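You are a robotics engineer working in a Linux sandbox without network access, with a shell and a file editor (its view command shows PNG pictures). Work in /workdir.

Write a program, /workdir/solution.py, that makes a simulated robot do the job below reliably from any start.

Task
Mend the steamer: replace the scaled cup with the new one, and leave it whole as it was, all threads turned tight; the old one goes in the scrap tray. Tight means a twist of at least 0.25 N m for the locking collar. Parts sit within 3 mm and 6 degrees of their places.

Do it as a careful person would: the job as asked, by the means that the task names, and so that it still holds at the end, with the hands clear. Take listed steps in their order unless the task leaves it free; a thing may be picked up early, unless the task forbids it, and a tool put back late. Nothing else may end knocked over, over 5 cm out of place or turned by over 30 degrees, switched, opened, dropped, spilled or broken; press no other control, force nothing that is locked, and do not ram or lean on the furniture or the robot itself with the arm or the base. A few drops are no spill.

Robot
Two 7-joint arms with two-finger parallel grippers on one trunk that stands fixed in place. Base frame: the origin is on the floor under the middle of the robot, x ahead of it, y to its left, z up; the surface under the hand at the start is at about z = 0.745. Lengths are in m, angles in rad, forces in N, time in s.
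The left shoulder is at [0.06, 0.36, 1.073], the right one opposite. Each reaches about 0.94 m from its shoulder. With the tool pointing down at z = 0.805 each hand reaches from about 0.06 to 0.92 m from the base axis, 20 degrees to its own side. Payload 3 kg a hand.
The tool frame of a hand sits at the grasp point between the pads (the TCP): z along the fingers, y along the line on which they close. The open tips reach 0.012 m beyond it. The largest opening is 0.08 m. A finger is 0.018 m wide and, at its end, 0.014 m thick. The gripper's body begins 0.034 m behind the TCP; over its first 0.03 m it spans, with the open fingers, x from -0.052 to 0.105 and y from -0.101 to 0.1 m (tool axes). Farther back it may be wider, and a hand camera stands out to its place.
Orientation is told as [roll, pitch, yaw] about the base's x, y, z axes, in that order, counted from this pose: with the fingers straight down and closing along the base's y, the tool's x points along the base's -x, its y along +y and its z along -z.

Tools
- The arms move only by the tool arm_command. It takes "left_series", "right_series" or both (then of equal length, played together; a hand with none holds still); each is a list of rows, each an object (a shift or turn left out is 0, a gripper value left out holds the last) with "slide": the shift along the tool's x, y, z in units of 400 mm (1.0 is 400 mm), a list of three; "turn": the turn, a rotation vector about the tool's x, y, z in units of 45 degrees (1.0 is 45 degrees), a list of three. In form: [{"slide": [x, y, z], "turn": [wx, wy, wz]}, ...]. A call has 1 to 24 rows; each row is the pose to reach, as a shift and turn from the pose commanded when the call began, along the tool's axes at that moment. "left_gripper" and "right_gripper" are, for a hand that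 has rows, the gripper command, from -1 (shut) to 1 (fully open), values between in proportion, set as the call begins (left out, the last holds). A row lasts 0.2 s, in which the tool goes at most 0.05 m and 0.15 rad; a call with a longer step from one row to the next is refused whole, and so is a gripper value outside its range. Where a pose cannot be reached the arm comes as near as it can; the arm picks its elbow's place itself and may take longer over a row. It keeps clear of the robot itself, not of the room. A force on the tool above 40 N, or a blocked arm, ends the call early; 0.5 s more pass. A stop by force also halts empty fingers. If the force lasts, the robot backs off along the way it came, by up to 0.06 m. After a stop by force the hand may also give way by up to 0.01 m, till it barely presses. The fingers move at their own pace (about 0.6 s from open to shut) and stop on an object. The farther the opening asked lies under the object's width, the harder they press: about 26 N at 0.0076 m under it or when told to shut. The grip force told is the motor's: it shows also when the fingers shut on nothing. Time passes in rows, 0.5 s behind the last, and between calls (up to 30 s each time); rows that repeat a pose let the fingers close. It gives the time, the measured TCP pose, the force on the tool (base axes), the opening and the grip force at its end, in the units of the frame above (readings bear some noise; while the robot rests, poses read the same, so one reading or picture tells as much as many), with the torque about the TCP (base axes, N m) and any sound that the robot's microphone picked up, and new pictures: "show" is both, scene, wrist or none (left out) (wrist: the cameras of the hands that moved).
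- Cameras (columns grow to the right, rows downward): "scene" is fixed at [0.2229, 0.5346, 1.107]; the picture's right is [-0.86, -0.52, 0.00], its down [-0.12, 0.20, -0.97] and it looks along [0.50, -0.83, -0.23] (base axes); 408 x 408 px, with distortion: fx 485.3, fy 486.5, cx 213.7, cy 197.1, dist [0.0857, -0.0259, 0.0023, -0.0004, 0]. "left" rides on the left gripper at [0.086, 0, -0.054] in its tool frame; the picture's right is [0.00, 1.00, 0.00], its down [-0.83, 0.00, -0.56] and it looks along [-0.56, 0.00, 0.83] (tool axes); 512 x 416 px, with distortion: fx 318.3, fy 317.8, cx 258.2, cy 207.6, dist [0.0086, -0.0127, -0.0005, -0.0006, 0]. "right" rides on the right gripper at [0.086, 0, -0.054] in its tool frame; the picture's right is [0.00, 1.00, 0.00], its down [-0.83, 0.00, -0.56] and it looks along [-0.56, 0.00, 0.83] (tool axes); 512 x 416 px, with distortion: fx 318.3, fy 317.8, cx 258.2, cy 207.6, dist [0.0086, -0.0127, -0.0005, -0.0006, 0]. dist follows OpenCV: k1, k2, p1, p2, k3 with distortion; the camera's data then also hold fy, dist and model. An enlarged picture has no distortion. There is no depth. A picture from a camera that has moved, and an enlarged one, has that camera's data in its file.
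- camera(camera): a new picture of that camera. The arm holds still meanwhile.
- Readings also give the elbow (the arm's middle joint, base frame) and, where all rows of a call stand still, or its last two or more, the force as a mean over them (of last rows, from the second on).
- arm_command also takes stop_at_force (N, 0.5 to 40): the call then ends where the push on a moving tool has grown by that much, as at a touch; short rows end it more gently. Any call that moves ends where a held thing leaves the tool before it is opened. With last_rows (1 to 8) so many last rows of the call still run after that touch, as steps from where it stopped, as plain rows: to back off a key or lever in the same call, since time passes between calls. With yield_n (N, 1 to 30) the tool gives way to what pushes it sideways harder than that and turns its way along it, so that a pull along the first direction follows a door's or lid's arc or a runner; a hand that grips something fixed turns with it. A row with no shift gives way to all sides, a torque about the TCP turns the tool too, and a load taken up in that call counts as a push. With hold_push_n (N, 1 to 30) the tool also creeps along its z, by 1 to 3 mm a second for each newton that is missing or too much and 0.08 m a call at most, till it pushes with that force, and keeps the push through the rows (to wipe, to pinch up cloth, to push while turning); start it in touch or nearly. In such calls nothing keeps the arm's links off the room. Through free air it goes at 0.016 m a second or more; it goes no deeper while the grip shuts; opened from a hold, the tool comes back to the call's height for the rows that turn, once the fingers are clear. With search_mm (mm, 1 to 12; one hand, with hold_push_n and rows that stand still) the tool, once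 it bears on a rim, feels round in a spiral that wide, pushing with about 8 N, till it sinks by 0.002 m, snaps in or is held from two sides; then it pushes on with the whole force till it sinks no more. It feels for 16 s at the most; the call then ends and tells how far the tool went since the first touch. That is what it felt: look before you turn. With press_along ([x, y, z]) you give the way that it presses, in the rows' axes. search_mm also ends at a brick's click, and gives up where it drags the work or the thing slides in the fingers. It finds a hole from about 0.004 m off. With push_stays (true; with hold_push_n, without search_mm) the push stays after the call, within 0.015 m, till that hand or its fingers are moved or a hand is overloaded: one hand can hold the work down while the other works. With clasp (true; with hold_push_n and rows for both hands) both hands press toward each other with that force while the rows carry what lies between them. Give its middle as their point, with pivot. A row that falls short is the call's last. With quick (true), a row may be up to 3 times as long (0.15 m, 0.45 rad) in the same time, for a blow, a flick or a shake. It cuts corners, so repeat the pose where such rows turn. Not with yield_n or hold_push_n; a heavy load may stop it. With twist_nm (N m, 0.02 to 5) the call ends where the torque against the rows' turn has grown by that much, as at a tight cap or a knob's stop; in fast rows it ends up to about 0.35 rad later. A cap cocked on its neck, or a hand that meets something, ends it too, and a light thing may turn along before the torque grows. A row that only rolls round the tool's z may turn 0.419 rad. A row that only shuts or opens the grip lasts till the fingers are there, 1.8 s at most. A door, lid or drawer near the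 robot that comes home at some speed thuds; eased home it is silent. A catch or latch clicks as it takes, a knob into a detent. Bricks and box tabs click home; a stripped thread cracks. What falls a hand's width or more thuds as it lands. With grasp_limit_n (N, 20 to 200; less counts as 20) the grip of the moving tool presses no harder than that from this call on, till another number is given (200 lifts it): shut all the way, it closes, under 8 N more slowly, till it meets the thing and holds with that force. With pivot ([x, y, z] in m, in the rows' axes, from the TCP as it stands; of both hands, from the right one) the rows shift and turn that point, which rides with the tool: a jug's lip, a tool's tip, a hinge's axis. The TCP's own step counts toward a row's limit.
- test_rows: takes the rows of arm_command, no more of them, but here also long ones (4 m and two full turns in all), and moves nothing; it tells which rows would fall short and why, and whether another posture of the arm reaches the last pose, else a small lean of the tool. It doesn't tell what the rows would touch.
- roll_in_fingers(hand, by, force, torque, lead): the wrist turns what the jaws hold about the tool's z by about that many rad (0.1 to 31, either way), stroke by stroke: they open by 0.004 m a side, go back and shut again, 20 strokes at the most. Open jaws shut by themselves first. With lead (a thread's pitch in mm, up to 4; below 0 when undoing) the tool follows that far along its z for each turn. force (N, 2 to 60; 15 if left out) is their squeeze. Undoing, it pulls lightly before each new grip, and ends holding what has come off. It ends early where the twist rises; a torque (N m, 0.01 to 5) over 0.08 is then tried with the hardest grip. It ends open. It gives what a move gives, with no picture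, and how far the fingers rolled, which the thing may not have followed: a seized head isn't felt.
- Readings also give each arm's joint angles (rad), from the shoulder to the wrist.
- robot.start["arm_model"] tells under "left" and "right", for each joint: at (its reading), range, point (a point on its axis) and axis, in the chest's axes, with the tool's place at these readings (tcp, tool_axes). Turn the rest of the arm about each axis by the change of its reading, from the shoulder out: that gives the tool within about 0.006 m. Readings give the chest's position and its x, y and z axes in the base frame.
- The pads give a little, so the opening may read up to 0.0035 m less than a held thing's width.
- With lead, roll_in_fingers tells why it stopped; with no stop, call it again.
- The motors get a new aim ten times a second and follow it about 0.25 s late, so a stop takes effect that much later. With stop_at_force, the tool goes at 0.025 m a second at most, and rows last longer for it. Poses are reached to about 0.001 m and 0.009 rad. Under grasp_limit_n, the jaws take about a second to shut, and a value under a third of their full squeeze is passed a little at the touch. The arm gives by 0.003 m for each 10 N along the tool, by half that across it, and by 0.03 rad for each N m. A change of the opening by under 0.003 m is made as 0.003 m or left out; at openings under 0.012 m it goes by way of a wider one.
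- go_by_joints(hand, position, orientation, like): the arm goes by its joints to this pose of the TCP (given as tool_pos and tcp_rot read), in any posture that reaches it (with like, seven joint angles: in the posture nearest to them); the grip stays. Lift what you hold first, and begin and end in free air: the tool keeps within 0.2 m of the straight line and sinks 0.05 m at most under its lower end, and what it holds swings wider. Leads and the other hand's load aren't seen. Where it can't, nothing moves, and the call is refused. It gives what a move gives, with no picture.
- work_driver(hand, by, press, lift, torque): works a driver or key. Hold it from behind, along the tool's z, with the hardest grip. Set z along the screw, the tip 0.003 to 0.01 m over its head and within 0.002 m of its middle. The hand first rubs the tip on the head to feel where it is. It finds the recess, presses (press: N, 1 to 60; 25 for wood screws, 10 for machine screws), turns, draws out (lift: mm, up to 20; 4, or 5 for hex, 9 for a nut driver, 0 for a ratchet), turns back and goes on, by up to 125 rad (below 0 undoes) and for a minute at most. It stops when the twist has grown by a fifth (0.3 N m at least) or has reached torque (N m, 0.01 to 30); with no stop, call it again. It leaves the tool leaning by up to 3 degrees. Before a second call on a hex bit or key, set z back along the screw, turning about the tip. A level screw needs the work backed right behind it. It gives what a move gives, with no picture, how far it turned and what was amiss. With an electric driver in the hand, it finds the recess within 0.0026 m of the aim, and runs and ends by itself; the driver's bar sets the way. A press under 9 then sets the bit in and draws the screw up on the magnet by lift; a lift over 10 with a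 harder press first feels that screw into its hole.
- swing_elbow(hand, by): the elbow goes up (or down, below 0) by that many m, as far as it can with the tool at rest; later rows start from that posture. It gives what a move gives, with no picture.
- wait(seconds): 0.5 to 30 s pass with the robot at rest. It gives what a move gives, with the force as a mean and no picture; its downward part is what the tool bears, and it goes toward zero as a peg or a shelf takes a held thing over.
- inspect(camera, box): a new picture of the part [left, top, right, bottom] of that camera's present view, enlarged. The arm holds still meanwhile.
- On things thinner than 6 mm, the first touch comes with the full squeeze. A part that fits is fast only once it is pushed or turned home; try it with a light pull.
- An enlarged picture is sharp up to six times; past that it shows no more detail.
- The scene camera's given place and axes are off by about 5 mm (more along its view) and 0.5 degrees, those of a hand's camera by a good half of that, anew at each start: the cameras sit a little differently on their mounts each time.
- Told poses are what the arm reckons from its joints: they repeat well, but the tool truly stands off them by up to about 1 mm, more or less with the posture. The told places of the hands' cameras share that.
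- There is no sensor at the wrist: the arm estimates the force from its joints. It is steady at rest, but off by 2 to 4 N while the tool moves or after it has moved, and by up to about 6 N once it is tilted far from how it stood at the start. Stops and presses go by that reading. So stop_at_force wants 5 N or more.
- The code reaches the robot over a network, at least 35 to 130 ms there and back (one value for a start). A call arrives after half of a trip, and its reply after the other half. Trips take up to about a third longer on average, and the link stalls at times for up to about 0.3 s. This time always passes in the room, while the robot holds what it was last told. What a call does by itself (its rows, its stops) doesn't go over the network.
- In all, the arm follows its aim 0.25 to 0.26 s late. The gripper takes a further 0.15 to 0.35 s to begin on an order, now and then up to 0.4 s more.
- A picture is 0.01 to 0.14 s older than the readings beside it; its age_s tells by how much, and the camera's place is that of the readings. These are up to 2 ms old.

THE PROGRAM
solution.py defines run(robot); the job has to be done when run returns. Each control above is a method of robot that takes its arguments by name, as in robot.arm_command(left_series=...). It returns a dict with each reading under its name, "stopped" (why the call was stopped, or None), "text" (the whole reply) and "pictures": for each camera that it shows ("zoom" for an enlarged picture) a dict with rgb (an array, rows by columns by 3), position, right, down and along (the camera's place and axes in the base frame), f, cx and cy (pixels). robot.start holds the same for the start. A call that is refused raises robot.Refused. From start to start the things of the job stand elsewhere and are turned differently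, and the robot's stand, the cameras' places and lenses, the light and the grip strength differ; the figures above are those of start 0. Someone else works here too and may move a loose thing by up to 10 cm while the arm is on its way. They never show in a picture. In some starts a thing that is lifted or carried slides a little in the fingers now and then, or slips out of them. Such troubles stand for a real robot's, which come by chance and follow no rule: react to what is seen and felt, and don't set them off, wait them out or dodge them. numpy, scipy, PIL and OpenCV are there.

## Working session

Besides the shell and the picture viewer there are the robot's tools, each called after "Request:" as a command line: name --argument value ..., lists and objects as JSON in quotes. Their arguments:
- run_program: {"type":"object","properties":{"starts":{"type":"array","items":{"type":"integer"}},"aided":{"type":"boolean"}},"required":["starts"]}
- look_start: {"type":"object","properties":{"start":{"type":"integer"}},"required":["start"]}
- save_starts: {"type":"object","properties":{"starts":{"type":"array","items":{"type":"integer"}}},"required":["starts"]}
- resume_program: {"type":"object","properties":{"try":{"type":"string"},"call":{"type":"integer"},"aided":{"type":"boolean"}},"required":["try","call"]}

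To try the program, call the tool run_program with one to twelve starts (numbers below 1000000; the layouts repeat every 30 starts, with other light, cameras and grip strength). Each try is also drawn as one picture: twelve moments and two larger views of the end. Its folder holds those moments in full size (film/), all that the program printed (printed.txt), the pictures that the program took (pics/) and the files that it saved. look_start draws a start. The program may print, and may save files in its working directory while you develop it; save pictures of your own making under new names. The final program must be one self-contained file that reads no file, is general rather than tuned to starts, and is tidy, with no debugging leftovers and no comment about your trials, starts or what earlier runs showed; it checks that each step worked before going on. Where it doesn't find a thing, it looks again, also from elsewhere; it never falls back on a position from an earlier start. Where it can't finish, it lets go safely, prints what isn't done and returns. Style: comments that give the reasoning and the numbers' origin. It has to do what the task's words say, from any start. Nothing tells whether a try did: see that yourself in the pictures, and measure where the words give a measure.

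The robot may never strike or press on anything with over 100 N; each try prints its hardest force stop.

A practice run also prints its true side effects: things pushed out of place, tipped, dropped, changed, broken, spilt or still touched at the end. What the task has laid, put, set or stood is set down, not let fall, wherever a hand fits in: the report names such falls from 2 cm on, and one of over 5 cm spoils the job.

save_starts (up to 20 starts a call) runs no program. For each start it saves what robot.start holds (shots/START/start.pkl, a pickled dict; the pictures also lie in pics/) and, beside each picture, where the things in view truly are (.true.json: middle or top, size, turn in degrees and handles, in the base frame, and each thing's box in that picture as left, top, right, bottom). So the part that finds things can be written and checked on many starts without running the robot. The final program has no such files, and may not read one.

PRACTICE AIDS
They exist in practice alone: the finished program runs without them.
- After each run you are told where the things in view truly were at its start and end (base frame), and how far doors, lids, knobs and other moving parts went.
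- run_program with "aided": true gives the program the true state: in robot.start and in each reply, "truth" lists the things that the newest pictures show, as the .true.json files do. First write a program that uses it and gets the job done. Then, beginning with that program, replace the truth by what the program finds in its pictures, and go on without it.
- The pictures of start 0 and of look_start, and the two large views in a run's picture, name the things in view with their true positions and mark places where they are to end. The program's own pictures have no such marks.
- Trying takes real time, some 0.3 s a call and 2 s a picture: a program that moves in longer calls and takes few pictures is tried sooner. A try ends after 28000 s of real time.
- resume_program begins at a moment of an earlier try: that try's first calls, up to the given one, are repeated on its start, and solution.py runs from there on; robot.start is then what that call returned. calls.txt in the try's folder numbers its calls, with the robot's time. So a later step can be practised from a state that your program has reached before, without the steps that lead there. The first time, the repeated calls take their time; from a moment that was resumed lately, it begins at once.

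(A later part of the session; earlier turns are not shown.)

```bash
cd /workdir; ls; ls dev src; wc -l src/*; cat src/a_head.py src/b_shapes.py
```

```text
dev
pics
runs
shots
solution.py
src
start0
dev:
ba.pkl
ba.py
build.sh
e1.py
e10.py
e11.py
e12.py
e13.py
e14.py
e15.py
e2.py
e3.py
e4.py
e5.py
e6.py
e7.py
e8.py
e9.py
last.sh
left0.png
left1.png
lib0.py
m.png
m2.png
mk.sh
mont.py
ortho.py
ov.py
prof.py
right0.png
right1.png
scene0.png
scene1.png
shapes.py
show.sh
side.py
src_v1
src_v2
summ.py
t1.py
t2.py
t3.py
trace.py
vis.py
x1.py
x2.py
x3.py
x4.py

src:
a_head.py
b_shapes.py
c_vision.py
d_arm.py
e_job.py
   52 src/a_head.py
  157 src/b_shapes.py
  246 src/c_vision.py
  169 src/d_arm.py
  649 src/e_job.py
 1273 total
"""Mend the steamer: take off hood, collar and basket, swap the cup, and build it up again.

Every part is round, so each is described by its section. The hand cameras match the outline
of that section to the edges in a picture, which gives a part's place to a few tenths of a
millimetre once a camera's error on its mount has been measured. The fits need that: the cup
has only 0.5 mm of play in the base.
"""
import cv2
import numpy as np
from scipy.spatial.transform import Rotation

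UP = np.array([0.0, 0.0, 1.0])
TABLE = 0.745           # given with the task
BOARD = TABLE + 0.0085  # the work board is a plate of that thickness
TRAY_FLOOR = BOARD + 0.004
TRAY_RIM = BOARD + 0.022


class Stuck(Exception):
    """A step cannot be finished."""


class Mishap(Exception):
    """A step went wrong in a way that a fresh look and a new try may put right."""


def turn(vector):
    """Rotation matrix (or a stack of them) of a rotation vector."""
    return Rotation.from_rotvec(vector).as_matrix()


def turn_of(matrix):
    return Rotation.from_matrix(matrix).as_rotvec()


def unit(vector):
    return vector / np.linalg.norm(vector, axis=-1, keepdims=True)


def wrap(angle):
    return (angle + np.pi) % (2 * np.pi) - np.pi


def apart(a, b):
    """Distance as seen from above."""
    return np.linalg.norm((np.asarray(a)[..., :2] - np.asarray(b)[..., :2]), axis=-1)


def lattice(*axes):
    return np.stack(np.meshgrid(*axes, indexing='ij'), axis=-1).reshape(-1, len(axes))


# ---------------------------------------------------------------------------------- the parts

class Pose:
    """Where a round part is: the middle of its foot, and a frame whose z is its axis."""

    def __init__(self, foot, frame=np.eye(3)):
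        self.foot, self.frame = np.array(foot, float), frame

    def to_world(self, points):
        return points @ self.frame.T + self.foot

    def to_local(self, points):
        return (points - self.foot) @ self.frame

    def moved(self, step):
        """Shifted by step[:3] and turned about the foot by step[3:], in base axes."""
        return Pose(self.foot + step[:3], turn(step[3:]) @ self.frame)

    def raised(self, height):
        return Pose(self.to_world(height * UP), self.frame)

    @property
    def axis(self):
        return self.frame[:, 2]

    @property
    def tilt(self):
        return np.arccos(np.clip(self.axis[2], -1, 1))

    @property
    def heading(self):
        """The way that its x axis points if it stands, or its top if it lies."""
        return np.arctan2(-self.frame[0, 1], self.frame[1, 1])


# What a corner of a section shows in a picture: an edge only where it is the silhouette,
# an edge from wherever it is seen, or nothing to rely on.
SOFT, SHARP, NONE = range(3)


class Shape:
    """A solid of revolution, from the corners (radius mm, height mm, kind) of its section."""

    CELL = 0.00025

    def __init__(self, *corners):
        self.section = np.array([corner[:2] for corner in corners]) / 1000
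        self.kinds = [corner[2] for corner in corners]
        self.radius, self.height = self.section.max(axis=0)
        solid = np.zeros((int(self.height / self.CELL) + 4, int(self.radius / self.CELL) + 4), np.uint8)
        cv2.fillPoly(solid, [np.round(self.section / self.CELL).astype(np.int32) + [0, 1]], 1)
        # A cell smaller all round, so that a ray which only grazes the surface is not hidden.
        self.solid = cv2.erode(solid, np.ones((3, 3), np.uint8)) > 0
        self.skin = np.vstack([np.linspace(a, b, int(np.linalg.norm(b - a) / 0.005) + 1, endpoint=False)
                               for a, b in zip(self.section, self.section[1:])])

    def middle(self, pose):
        return pose.to_world(self.height / 2 * UP)

    def resting(self, spot, heading=0.0, tilt=0.0):
        """Its pose with its middle over a spot of a level surface, tipped by `tilt` toward `heading`."""
        frame = turn(heading * UP) @ turn([0, tilt, 0])
        lift = (self.section @ [np.sin(tilt), -np.cos(tilt)]).max()
        return Pose(spot + lift * UP - self.height / 2 * frame[:, 2] * [1, 1, 0], frame)

    def distance(self, points):
        """From points (in its own frame) to its surface."""
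        flat = np.c_[np.hypot(points[:, 0], points[:, 1]), points[:, 2]]
        return np.linalg.norm(flat[:, None] - self.skin, axis=2).min(axis=1)

    def surface(self):
        """Points spread over it, for keeping it clear of other things."""
        r, z, angle = *self.skin[::2].T[:, :, None], np.linspace(0, 2 * np.pi, 12, endpoint=False)
        return np.stack([r * np.cos(angle), r * np.sin(angle), z + 0 * angle], axis=-1).reshape(-1, 3)

    def hides(self, points, eye):
        """Which points lie behind the solid as seen from the eye (both in its own frame)."""
        rays = unit(eye - points)
        middle, size = self.height / 2 * UP, np.hypot(self.radius, self.height / 2)
        nearest = ((middle - points) * rays).sum(axis=1)
        passes = np.linalg.norm(points + nearest[:, None] * rays - middle, axis=1) < size
        steps = np.maximum(nearest[passes, None] + np.arange(-size, size, 0.001), 0.002)
        way = points[passes, None] + steps[..., None] * rays[passes, None]
        rows = np.round(way[..., 2] / self.CELL).astype(int) + 1
        cols = np.round(np.hypot(way[..., 0], way[..., 1]) / self.CELL).astype(int)
        passes[passes] = self.solid[np.clip(rows, 0, self.solid.shape[0] - 1),
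                                    np.minimum(cols, self.solid.shape[1] - 1)].any(axis=1)
        return passes

    def edges(self, eye, spacing):
        """Points and directions of the edges that an eye would see if nothing hid them."""
        along = unit(np.diff(self.section, axis=0))
        normals = np.c_[along[:, 1], -along[:, 0]]
        away, bearing = max(np.hypot(eye[0], eye[1]), 1e-6), np.arctan2(eye[1], eye[0])
        points, directions = [], []
        for i in range(1, len(self.section) - 1):
            (r, z), kind = self.section[i], self.kinds[i]
            if kind == SHARP or (kind == SOFT and along[i] @ normals[i - 1] < 0):
                # The corner's circle is a silhouette where just one of its two faces is seen.
                angle = np.linspace(0, 2 * np.pi, int(2 * np.pi * r / spacing) + 8, endpoint=False)
                sight = np.c_[away * np.cos(angle) - r, np.full(len(angle), eye[2] - z)]
                before, after = sight @ normals[i - 1] > 0, sight @ normals[i] > 0
                angle = angle[before | after if kind == SHARP else before != after] + bearing
                points.append(np.c_[r * np.cos(angle), r * np.sin(angle), np.full(len(angle), z)])
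                directions.append(np.c_[-np.sin(angle), np.cos(angle), np.zeros(len(angle))])
            if NONE not in self.kinds[i:i + 2] and normals[i, 0] > 0.1:
                # An outer face has two straight silhouettes, where the sight is tangent to it.
                cosine = (r - normals[i, 1] / normals[i, 0] * (eye[2] - z)) / away
                side = self.section[i + 1] - self.section[i]
                count = int(np.linalg.norm(side) / spacing + 0.7)
                if abs(cosine) < 1 and count:
                    line = self.section[i] + np.outer((np.arange(count) + 0.5) / count, side)
                    for angle in bearing + np.arccos(cosine) * np.array([1, -1]):
                        plane = np.array([[np.cos(angle), np.sin(angle), 0], UP])
                        points.append(line @ plane)
                        directions.append(np.tile(along[i] @ plane, (count, 1)))
        return np.vstack(points), np.vstack(directions)


# The sections were measured from pictures taken all round each part.
BASE = Shape((0, 0, NONE), (60, 0, NONE), (60, 4, NONE), (64.2, 4.5, SOFT), (64, 11.5, NONE),
             (63.7, 12.6, SHARP), (63.4, 22, SOFT), (62.6, 32, SOFT), (62.1, 38, SOFT), (58.6, 48, SOFT),
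             (51.8, 61, SOFT), (48.2, 68.5, SOFT), (46, 71.7, SOFT), (34, 74.5, NONE), (32.5, 75, NONE),
             (32.3, 85.3, SOFT), (28, 85, NONE), (26.4, 83.8, SHARP), (26.5, 45, NONE), (0, 45, NONE))
CUP = Shape((0, 0, NONE), (25.8, 0, SOFT), (26, 53.9, SHARP), (23, 53.9, SHARP), (23, 3, NONE), (0, 3, NONE))
BASKET = Shape((0, 0, NONE), (21.5, 0, SOFT), (22, 16, SOFT), (26.2, 16.4, SOFT), (26, 28, NONE),
               (25, 28.1, NONE), (24.8, 31.3, SHARP), (4, 31.5, NONE), (4, 37, NONE), (6.9, 37.3, SOFT),
               (6.5, 49, SOFT), (0, 49, NONE))  # with the vent lid on it
COLLAR = Shape((0, 0, NONE), (37.4, 0, SOFT), (37.6, 14, SOFT), (30.8, 21.5, SOFT), (30.6, 43.3, SOFT),
               (27.4, 43.6, SOFT), (27.6, 60, SOFT), (23.2, 61.2, SOFT), (22.7, 73, SOFT), (18.8, 73, SHARP),
               (19, 30, NONE), (0, 30, NONE))
HOOD = Shape((0, 0, NONE), (26, 0, SOFT), (26, 18, SOFT), (59.5, 84.5, SOFT), (62.2, 84.6, SOFT),
             (62.9, 87.5, SOFT), (61.5, 89.5, SOFT), (60, 89.4, SOFT), (58.9, 88.4, SOFT), (58.4, 86.9, SOFT),
             (58, 85, NONE), (24, 19, NONE), (0, 19, NONE))
HOOD_SLOPE = np.arctan2(59.5 - 26, 84.5 - 18)  # of its wall, from the vertical


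class Part:
    """A part that gets carried. `rest`, `seat` and `entry` are heights of its foot above the base's."""

    def __init__(self, name, shape, entry, rest, seat, grip_height, width, opening=0.072, tilts=(0.0,)):
        self.name, self.shape = name, shape
        self.entry = entry              # where it first meets what it goes on or into
        self.rest = rest                # where it stops under its own weight
        self.seat = seat                # where it belongs
        self.grip_height = grip_height  # of the TCP above its foot
        self.width = width              # between the pads
        self.opening = opening          # of the fingers to pass round it
        self.tilts = tilts              # at which it may come to rest after a fall
        self.pose = None                # while it is off the steamer and in no hand
        self.fallen = False             # and not yet seen standing again

    @property
    def body(self):
        return [(self.shape, 0.0)]
```

```bash
cd /workdir; cat src/c_vision.py src/d_arm.py
```

```text
# ------------------------------------------------------------------------------------- seeing

# A body is a list of (shape, height of its foot) on one axis. Blockers are (shape, pose).

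class View:
    """A picture with its camera's geometry; `mount` is the camera's shift and turn on its mount."""

    def __init__(self, picture, mount):
        self.picture = picture
        self.remount(mount)
        smooth = cv2.GaussianBlur(picture['rgb'].astype(np.float32) / 255, (0, 0), 0.9)
        self.lab = cv2.cvtColor(smooth, cv2.COLOR_RGB2Lab)
        self.dx = cv2.Sobel(self.lab, cv2.CV_32F, 1, 0, scale=1 / 8)
        self.dy = cv2.Sobel(self.lab, cv2.CV_32F, 0, 1, scale=1 / 8)
        # The edges' direction as a doubled angle. Any slope well over the sensor's noise (1.5
        # Lab units a pixel) counts in full, so light and contrast hardly matter.
        slope = self.dx + 1j * self.dy
        self.grain = (slope ** 2).sum(axis=2) / ((abs(slope) ** 2).sum(axis=2) + 1.5 ** 2)

    def remount(self, mount):
        told = np.array([self.picture[key] for key in ('right', 'down', 'along')])
        self.mount = mount
        self.eye = self.picture['position'] + mount[:3] @ told
        self.axes = turn(mount[3:]) @ told

    def shrunk(self, factor):
        p = self.picture
        rgb = cv2.resize(p['rgb'], None, fx=1 / factor, fy=1 / factor, interpolation=cv2.INTER_AREA)
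        return View(dict(p, rgb=rgb, f=p['f'] / factor, fy=p['fy'] / factor, cx=(p['cx'] + 0.5) / factor - 0.5,
                         cy=(p['cy'] + 0.5) / factor - 0.5), self.mount)

    def project(self, points):
        p = self.picture
        k1, k2, p1, p2, _ = p['dist']
        local = (points - self.eye) @ self.axes.T
        depth = np.maximum(local[..., 2], 1e-3)
        x, y = local[..., 0] / depth, local[..., 1] / depth
        r2 = np.minimum(x * x + y * y, 2.0)  # far outside the picture the lens model folds back
        gain = 1 + k1 * r2 + k2 * r2 * r2 + 2 * (p1 * y + p2 * x)
        return np.stack([p['cx'] + p['f'] * (x * gain + p2 * r2), p['cy'] + p['fy'] * (y * gain + p1 * r2)], axis=-1)

    def inside(self, pixels, margin=4):
        return ((pixels >= margin) & (pixels < np.array(self.grain.shape[::-1]) - 1 - margin)).all(axis=-1)

    @staticmethod
    def sample(image, pixels):
        return cv2.remap(image, pixels.astype(np.float32), None, cv2.INTER_CUBIC)

    def outline(self, body, pose, blockers=(), gap=4):
        """A body's visible edge points (in its own frame, `gap` px apart) and their normals in the picture."""
        eye = pose.to_local(self.eye)
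        spacing = gap * np.linalg.norm(eye) / self.picture['f']
        edges = [shape.edges(eye - height * UP, spacing) for shape, height in body]
        points = np.vstack([edge[0] + height * UP for edge, (_, height) in zip(edges, body)])
        directions = np.vstack([edge[1] for edge in edges])
        world = pose.to_world(points)
        pixels = self.project(world)
        seen = self.inside(pixels)
        for shape, where in [(shape, pose.raised(height)) for shape, height in body] + list(blockers):
            seen[seen] = ~shape.hides(where.to_local(world[seen]), where.to_local(self.eye))
        tangents = self.project(pose.to_world(points + 1e-4 * directions)) - pixels
        return points[seen], unit(tangents[seen, ::-1] * [1, -1] + 1e-12)

    def agreement(self, pixels, normals):
        """How well the picture's edges run along an outline: 0 by chance, 1 at best."""
        rows, cols = self.grain.shape
        u, v = np.round(np.moveaxis(pixels, -1, 0)).astype(int)
        grain = self.grain[np.clip(v, 0, rows - 1), np.clip(u, 0, cols - 1)] * self.inside(pixels, 0)
        return (grain * (normals[..., 0] - 1j * normals[..., 1]) ** 2).real.mean(axis=-1)

    def match(self, pixels, normals, reach):
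        """The picture's edge across each outline point, within about `reach` px, and its weight."""
        offsets = np.arange(-2 * reach, 2 * reach + 0.1, 0.25)
        lines = pixels[:, None] + offsets[:, None] * normals[:, None]
        strength = np.linalg.norm(self.sample(self.dx, lines) * normals[:, 0, None, None]
                                  + self.sample(self.dy, lines) * normals[:, 1, None, None], axis=2)
        left, mid, right, offsets = strength[:, :-2], strength[:, 1:-1], strength[:, 2:], offsets[1:-1]
        merit = mid * (mid >= left) * (mid > right) * np.exp(-0.5 * (offsets / reach) ** 2)
        best = np.arange(len(pixels)), merit.argmax(axis=1)
        left, mid, right = left[best], mid[best], right[best]
        peak = offsets[best[1]] + 0.125 * np.clip((right - left) / np.maximum(2 * mid - left - right, 1e-6), -1, 1)
        return pixels + peak[:, None] * normals, (merit[best] > 0) * mid ** 2 / (mid ** 2 + 3.0 ** 2)


FIXED = 1e-6  # the spread of a number that a fit is not to change
STANDING = np.array([0.005, 0.005, 0.001, FIXED, FIXED, FIXED])
LYING = np.array([0.005, 0.005, 0.001, FIXED, FIXED, 0.1])
FREE = np.array([0.005, 0.005, 0.005, 0.05, 0.05, 0.05])
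FEW = 25      # fewer outline points than this prove nothing


def solve(residuals, weights, start, sigma, scale):
    """Robust least squares for a few small corrections; `sigma` tells how large each may be."""
    x = start.copy()
    for _ in range(3):
        now = residuals(x)
        slopes = np.stack([(residuals(x + 1e-3 * step) - now) / 1e-3 for step in np.diag(sigma)], axis=1)
        trust = weights / (1 + (now / scale) ** 2)
        normal = slopes.T @ (slopes * trust[:, None]) + np.eye(len(x))
        x = x - sigma * np.linalg.solve(normal, slopes.T @ (trust * now) + x / sigma)
    return x


def fit(view, body, pose, sigma, blockers=()):
    """Settle a nearly right pose on the picture's edges. Gives (agreement, pose)."""
    step = np.zeros(6)
    for reach in (2.5, 1.5, 1.0):
        points, normals = view.outline(body, pose.moved(step), blockers)
        if len(points) < FEW:
            return 0.0, pose

        def pixels(x):
            return view.project(pose.moved(x).to_world(points))

        targets, weights = view.match(pixels(step), normals, reach)
        step = solve(lambda x: ((pixels(x) - targets) * normals).sum(axis=1), weights, step, sigma, 0.4 * reach)
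    return view.agreement(pixels(step), normals), pose.moved(step)


def slide(view, body, pose, span, blockers=()):
    """The best place for a body within `span` of a pose, at the same height. Gives (agreement, pose)."""
    points, normals = view.outline(body, pose, blockers, gap=8)
    if len(points) < FEW:
        return 0.0, pose
    # An edge is some 4 px wide in `grain`, so steps of 1.5 px cannot jump over it.
    count = int(span * view.picture['f'] / np.linalg.norm(pose.foot - view.eye) / 1.5) + 1
    steps = np.linspace(-span, span, 2 * count + 1)
    shifts = lattice(steps, steps, [0.0])
    scores = view.agreement(view.project(pose.to_world(points) + shifts[:, None]), normals)
    return scores.max(), Pose(pose.foot + shifts[scores.argmax()], pose.frame)


def scan(view, body, around, span, blockers=()):
    """Places within `span` of a pose where a body may be, the likeliest first."""
    # The outline changes with the place, so it is drawn anew for each tile of 40 mm.
    steps = 0.04 * np.arange(-round(span / 0.04), round(span / 0.04) + 1)
    tiles = [Pose(around.foot + shift, around.frame) for shift in lattice(steps, steps, [0.0])]
    found = [slide(view, body, tile, 0.02, blockers) for tile in tiles if view.inside(view.project(tile.foot))]
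    return sorted(found, key=lambda hit: -hit[0])


def likeliest(view, body, starts, sigma, blockers):
    """The best of the fits from several starts. Gives (agreement, pose).

    Best is the one that explains the most edge beyond chance (0.3): by agreement alone a cup
    would do as well upside down, which only leaves out the edge of its mouth.
    """
    hits = [fit(view, body, start, sigma, blockers) for start in starts]
    return max(hits, key=lambda hit: (hit[0] - 0.3) * len(view.outline(body, hit[1], blockers)[0]))


def attitudes(shape, spot, tilts):
    """The poses in which a shape may rest on a spot; a fit takes up the 0.2 rad between them."""
    return [shape.resting(spot, heading, tilt) for tilt in tilts
            for heading in (np.arange(16) * np.pi / 8 if 0 < tilt < np.pi else [0.0])]


def calibrate(views, body, poses, mount):
    """A camera's error on its mount, from views of one body that stood still.

    `poses` are the places that each view alone gives. They differ because the error turns
    with the hand, and only the true mount makes them agree. Gives (worst agreement, mount, pose).
    """
    start = Pose(np.mean([pose.foot for pose in poses], axis=0) * [1, 1, 0] + BOARD * UP)
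    sigma = np.array([0.004] * 3 + [0.007] * 3 + [0.01, 0.01, 0.0007])  # from the task's figures
    x = np.r_[mount, np.zeros(3)]
    for view in views:
        view.remount(mount)
    for reach in (2.0, 2.0, 1.5, 1.0):
        outlines = [view.outline(body, pose) for view, pose in zip(views, poses)]
        matches = [view.match(view.project(pose.to_world(points)), normals, reach)
                   for view, pose, (points, normals) in zip(views, poses, outlines)]

        def residuals(x):
            errors = []
            for view, (points, normals), (targets, _) in zip(views, outlines, matches):
                view.remount(x[:6])
                errors.append(((view.project(start.to_world(points) + x[6:]) - targets) * normals).sum(axis=1))
            return np.concatenate(errors)

        weights = np.concatenate([weight for _, weight in matches])
        for scale in (10.0, 2.0, 0.4 * reach):
            x = solve(residuals, weights, x, sigma, scale)
        residuals(x)
        poses = [Pose(start.foot + x[6:])] * len(views)
    worst = min(view.agreement(view.project(poses[0].to_world(points)), normals)
                for view, (points, normals) in zip(views, outlines))
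    return worst, x[:6], poses[0]


def find_held(view, body, pose, tool):
    """The pose of a held part that was at `pose` and may have slid. Gives (agreement, pose).

    The pads fix it across the fingers, so it can only have moved in their plane: it is sought
    there in a picture a third the size, whose edges are wide enough for steps of 1.5 mm.
    """
    coarse = view.shrunk(3)
    points, normals = coarse.outline(body, pose, gap=2)
    if len(points) < FEW:
        return 0.0, pose
    steps = np.arange(-8, 9) * 0.0015
    shifts = lattice(steps, [0.0], steps) @ tool.frame.T
    best = -1.0, pose
    for angle in np.arange(-14, 15) * 0.025:
        swing = turn(angle * tool.frame[:, 1])
        swung = Pose(tool.foot + swing @ (pose.foot - tool.foot), swing @ pose.frame)
        scores = coarse.agreement(coarse.project(swung.to_world(points) + shifts[:, None]), normals)
        if scores.max() > best[0]:
            best = scores.max(), Pose(swung.foot + shifts[scores.argmax()], swung.frame)
    starts = pose, fit(coarse, body, best[1], FREE)[1]
    return max((fit(view, body, start, FREE) for start in starts), key=lambda hit: hit[0])


CELL = 0.0025
MAP_X, MAP_Y = np.arange(0.25, 1.05, CELL), np.arange(-0.75, 0.75, CELL)


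def colour_map(view, height):
    """Strength and hue (degrees) of the Lab colour over the table, as it lies at that height."""
    pixels = view.project(lattice(MAP_X, MAP_Y, [height])).reshape(len(MAP_X), len(MAP_Y), 2)
    _, a, b = np.moveaxis(view.sample(view.lab, pixels), 2, 0)
    return np.hypot(a, b), np.degrees(np.arctan2(b, a))


def find_tray(view):
    """The middle of the floor of the red tray (110 x 130 mm), or None if it is not all seen."""
    # The tray's hue is about 40 degrees; the wood's is over 65, and the pink collar is too small.
    strength, hue = colour_map(view, TRAY_RIM)
    red = ((strength > 22) & (hue > 25) & (hue < 56)).astype(np.uint8)
    red = cv2.morphologyEx(red, cv2.MORPH_OPEN, np.ones((2, 2), np.uint8))
    for contour in cv2.findContours(red, cv2.RETR_EXTERNAL, cv2.CHAIN_APPROX_SIMPLE)[0]:
        (col, line), size, _ = cv2.minAreaRect(contour)
        short, long = np.sort(size) * CELL
        if 0.098 < short < 0.14 and 0.118 < long < 0.16:
            return np.array([MAP_X[0] + line * CELL, MAP_Y[0] + col * CELL, TRAY_FLOOR])
    return None


def bare_spots(views):
    """Places with 55 mm of bare wood all round: the widest foot has a radius of 38 mm."""
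    maps = [colour_map(view, TABLE) for view in views]
    wood = np.any([(strength > 20) & (hue > 60) & (hue < 100) for strength, hue in maps], axis=0)
    room = cv2.distanceTransform(np.pad(wood, 1).astype(np.uint8), cv2.DIST_L2, 5)[1:-1, 1:-1] * CELL
    return lattice(MAP_X[::4], MAP_Y[::4], [TABLE])[room[::4, ::4].ravel() > 0.055]


# ------------------------------------------------------------------------------------- moving

DOWN = np.diag([-1.0, 1.0, -1.0])        # the tool's axes with the fingers straight down
CAMERA = np.array([0.086, 0.0, -0.054])  # in the tool's frame
OPEN = 0.08
EASY_REACH = 0.70                        # shoulder to wrist; the two links add up to 0.719 m


def facing(heading, lean=0.0, spin=0.0):
    """Tool axes: the fingers lean toward `heading`, and the hand is spun about them."""
    return turn(heading * UP) @ turn([0, -lean, 0]) @ turn(spin * UP) @ DOWN


def row(shift=np.zeros(3), spin=np.zeros(3)):
    """A row of arm_command, from metres and radians."""
    return {'slide': (np.asarray(shift) / 0.4).tolist(), 'turn': (np.asarray(spin) / (np.pi / 4)).tolist()}


class Arm:
    """One arm, its camera and what it holds."""

    def __init__(self, robot, side):
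        self.robot, self.side = robot, side
        self.outward = 1 if side == 'left' else -1
        self.shoulder = np.array([0.06, 0.36 * self.outward, 1.073])
        # The last joint's range is lopsided: this is the hand's spin in the middle of it.
        self.easy_spin = self.outward * np.mean(robot.start['arm_model'][side]['range'][6])
        self.reply = robot.start
        self.mount, self.calibrated = np.zeros(6), False
        self.load = None  # the part in the fingers
        self.hold = None  # and its pose in the tool's frame

    def read(self, name):
        return np.array(self.reply[f'{self.side}_{name}'], float)

    @property
    def place(self):
        return self.read('tool_pos')

    @property
    def frame(self):
        return Rotation.from_euler('xyz', self.read('tcp_rot')).as_matrix() @ DOWN

    @property
    def width(self):
        return float(self.read('grip_width'))

    def heard(self, sound):
        return any(line.startswith('heard') and sound in line for line in self.reply['text'].split('\n'))

    def heading(self, point):
        return np.arctan2(*(point - self.shoulder)[1::-1])

    def stretch(self, place, frame):
        """From the shoulder to the wrist, which lies 0.21 m behind the TCP and 0.088 m off its axis."""
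        arm = place - 0.21 * frame[:, 2] - self.shoulder
        along = arm @ frame[:, 2]
        return np.hypot(along, np.linalg.norm(arm - along * frame[:, 2]) - 0.088)

    def twist(self, place, frame):
        """About how far the last joint stands from the middle of its range at that pose."""
        _, _, z, w = Rotation.from_matrix(frame @ DOWN.T).as_quat()
        return wrap(2 * np.arctan2(z, w) - self.heading(place) - self.easy_spin)

    def swing(self, place, frame):
        """The turn to that pose, the way round that the last joint allows: (angle, axes at a share of it)."""
        first = self.frame
        yaw = self.twist(place, frame) + self.heading(place) - self.twist(self.place, first) - self.heading(self.place)
        tip = turn_of(turn(-yaw * UP) @ frame @ first.T)
        return np.linalg.norm(tip + yaw * UP), lambda share: turn(share * yaw * UP) @ turn(share * tip) @ first

    def row_to(self, place, frame):
        return row((place - self.place) @ self.frame, turn_of(self.frame.T @ frame))

    def reaches(self, place, frame):
        """Whether the arm can get there by way of a point above it, clear of the robot itself."""
        above = place + 0.05 * UP
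        poses = ((self.place + above) / 2, self.swing(place, frame)[1](0.5)), (above, frame), (place, frame)
        rows = [self.row_to(*pose) for pose in poses]
        return 'fall short' not in self.robot.test_rows(**{f'{self.side}_series': rows})['text']

    def load_pose(self):
        return Pose(self.place + self.frame @ self.hold.foot, self.frame @ self.hold.frame)

    def note_load(self, pose):
        self.hold = Pose((pose.foot - self.place) @ self.frame, self.frame.T @ pose.frame)

    def carrying(self, pose):
        """The tool's place and axes at which the load has that pose."""
        frame = pose.frame @ self.hold.frame.T
        return pose.foot - frame @ self.hold.foot, frame

    def points(self):
        """Points over the fingers, the gripper's body, the wrist and the load, in the tool's frame."""
        half = self.width / 2 if self.load else 0.036
        fingers = [[x, side * (half + y), z] for x in (-0.009, 0.009) for side in (-1, 1)
                   for y, z in ((0, 0.012), (0.014, 0.012), (0.018, -0.005), (0.026, -0.02))]
        bar = lattice([-0.035, 0, 0.035], np.linspace(-0.1, 0.1, 9), [-0.034, -0.064])
        camera = lattice([-0.052, 0.06, 0.083, 0.105], [-0.03, 0, 0.03], [-0.034, -0.064])
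        wrist = [[0.06 * np.cos(angle), 0.06 * np.sin(angle), z]
                 for angle in np.arange(8) * np.pi / 4 for z in (-0.1, -0.15, -0.2, -0.25)]
        load = self.hold.to_world(self.load.shape.surface()) if self.load else np.zeros((0, 3))
        return np.vstack([fingers, bar, camera, wrist, load])

    def grips(self, part):
        """The pads give by up to 3.5 mm, and a stepped part may sit on a narrower or wider step."""
        return max(part.width - 0.012, 0.001) < self.width < part.width + 0.008

    def play(self, rows, opening=None, **options):
        """Run rows; tells whether the call was stopped. Notices a load that has got away."""
        options[f'{self.side}_series'] = rows
        if opening is not None:
            options[f'{self.side}_gripper'] = 2 * opening / OPEN - 1
        self.reply = self.robot.arm_command(**options)
        stopped = self.reply['stopped'] or ''
        if self.load and ('left the tool' in stopped or not self.grips(self.load)):
            part, self.load = self.load, None
            part.pose, part.fallen = self.load_pose(), True
            raise Mishap(f'the {part.name} slipped out of the fingers')
        return bool(stopped)

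    def set_fingers(self, opening):
        self.play([row()], opening)

    def move(self, place, frame=None, pace=0.04, **options):
        """In a straight line from the measured pose, `pace` m a row; tells whether it was stopped."""
        frame = self.frame if frame is None else frame
        while True:
            angle, axes = self.swing(place, frame)
            count = int(max(np.linalg.norm(place - self.place) / pace, angle / 0.125)) + 1
            shares = np.minimum(np.arange(1, min(count + 1, 24) + 1) / count, 1)  # the last row settles
            rows = [self.row_to(self.place + share * (place - self.place), axes(share)) for share in shares]
            stopped = self.play(rows, **options)
            if stopped or count < 24 or 'out of reach' in self.reply['text']:
                return stopped

    def go(self, place, frame=None, pace=0.04):
        """A move through free air, which has to arrive.

        Each move lands within about 0.5 mm, however short it is, so nothing finer is corrected.
        """
        frame = self.frame if frame is None else frame
        for allowed in (0.002, 0.003, 0.005):
            if self.move(place, frame, pace):
                raise Mishap(f'the {self.side} arm was stopped: {self.reply["stopped"]}')
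            if np.linalg.norm(place - self.place) < allowed:
                return
        raise Mishap(f'the {self.side} arm cannot get to {place.round(2)}')

    def roll(self, angle, pace, **options):
        """Turn about the tool's axis; over 0 is anticlockwise seen from above. Gives (stopped, angle)."""
        before = self.frame
        count = int(np.ceil(abs(angle) / pace))
        stopped = self.play([row(spin=-angle * UP * (i + 1) / count) for i in range(count)], **options)
        turned = turn_of(self.frame @ before.T)[2]
        return stopped, turned + 2 * np.pi * round((angle / 2 - turned) / (2 * np.pi))

    def press(self, force, rows=6, **options):
        """Bear straight down with that force."""
        self.play([row()] * rows, hold_push_n=force, press_along=(-UP @ self.frame).tolist(), **options)

    def tuck_elbow(self):
        """Bring the elbow back over the arm if it has wandered outward, where there may be a wall."""
        if (self.read('elbow') - self.shoulder)[1] * self.outward > 0.09:
            self.reply = self.robot.swing_elbow(hand=self.side, by=0.1)

    def look(self):
        return View(self.robot.camera(camera=self.side)['pictures'][self.side], self.mount)
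```

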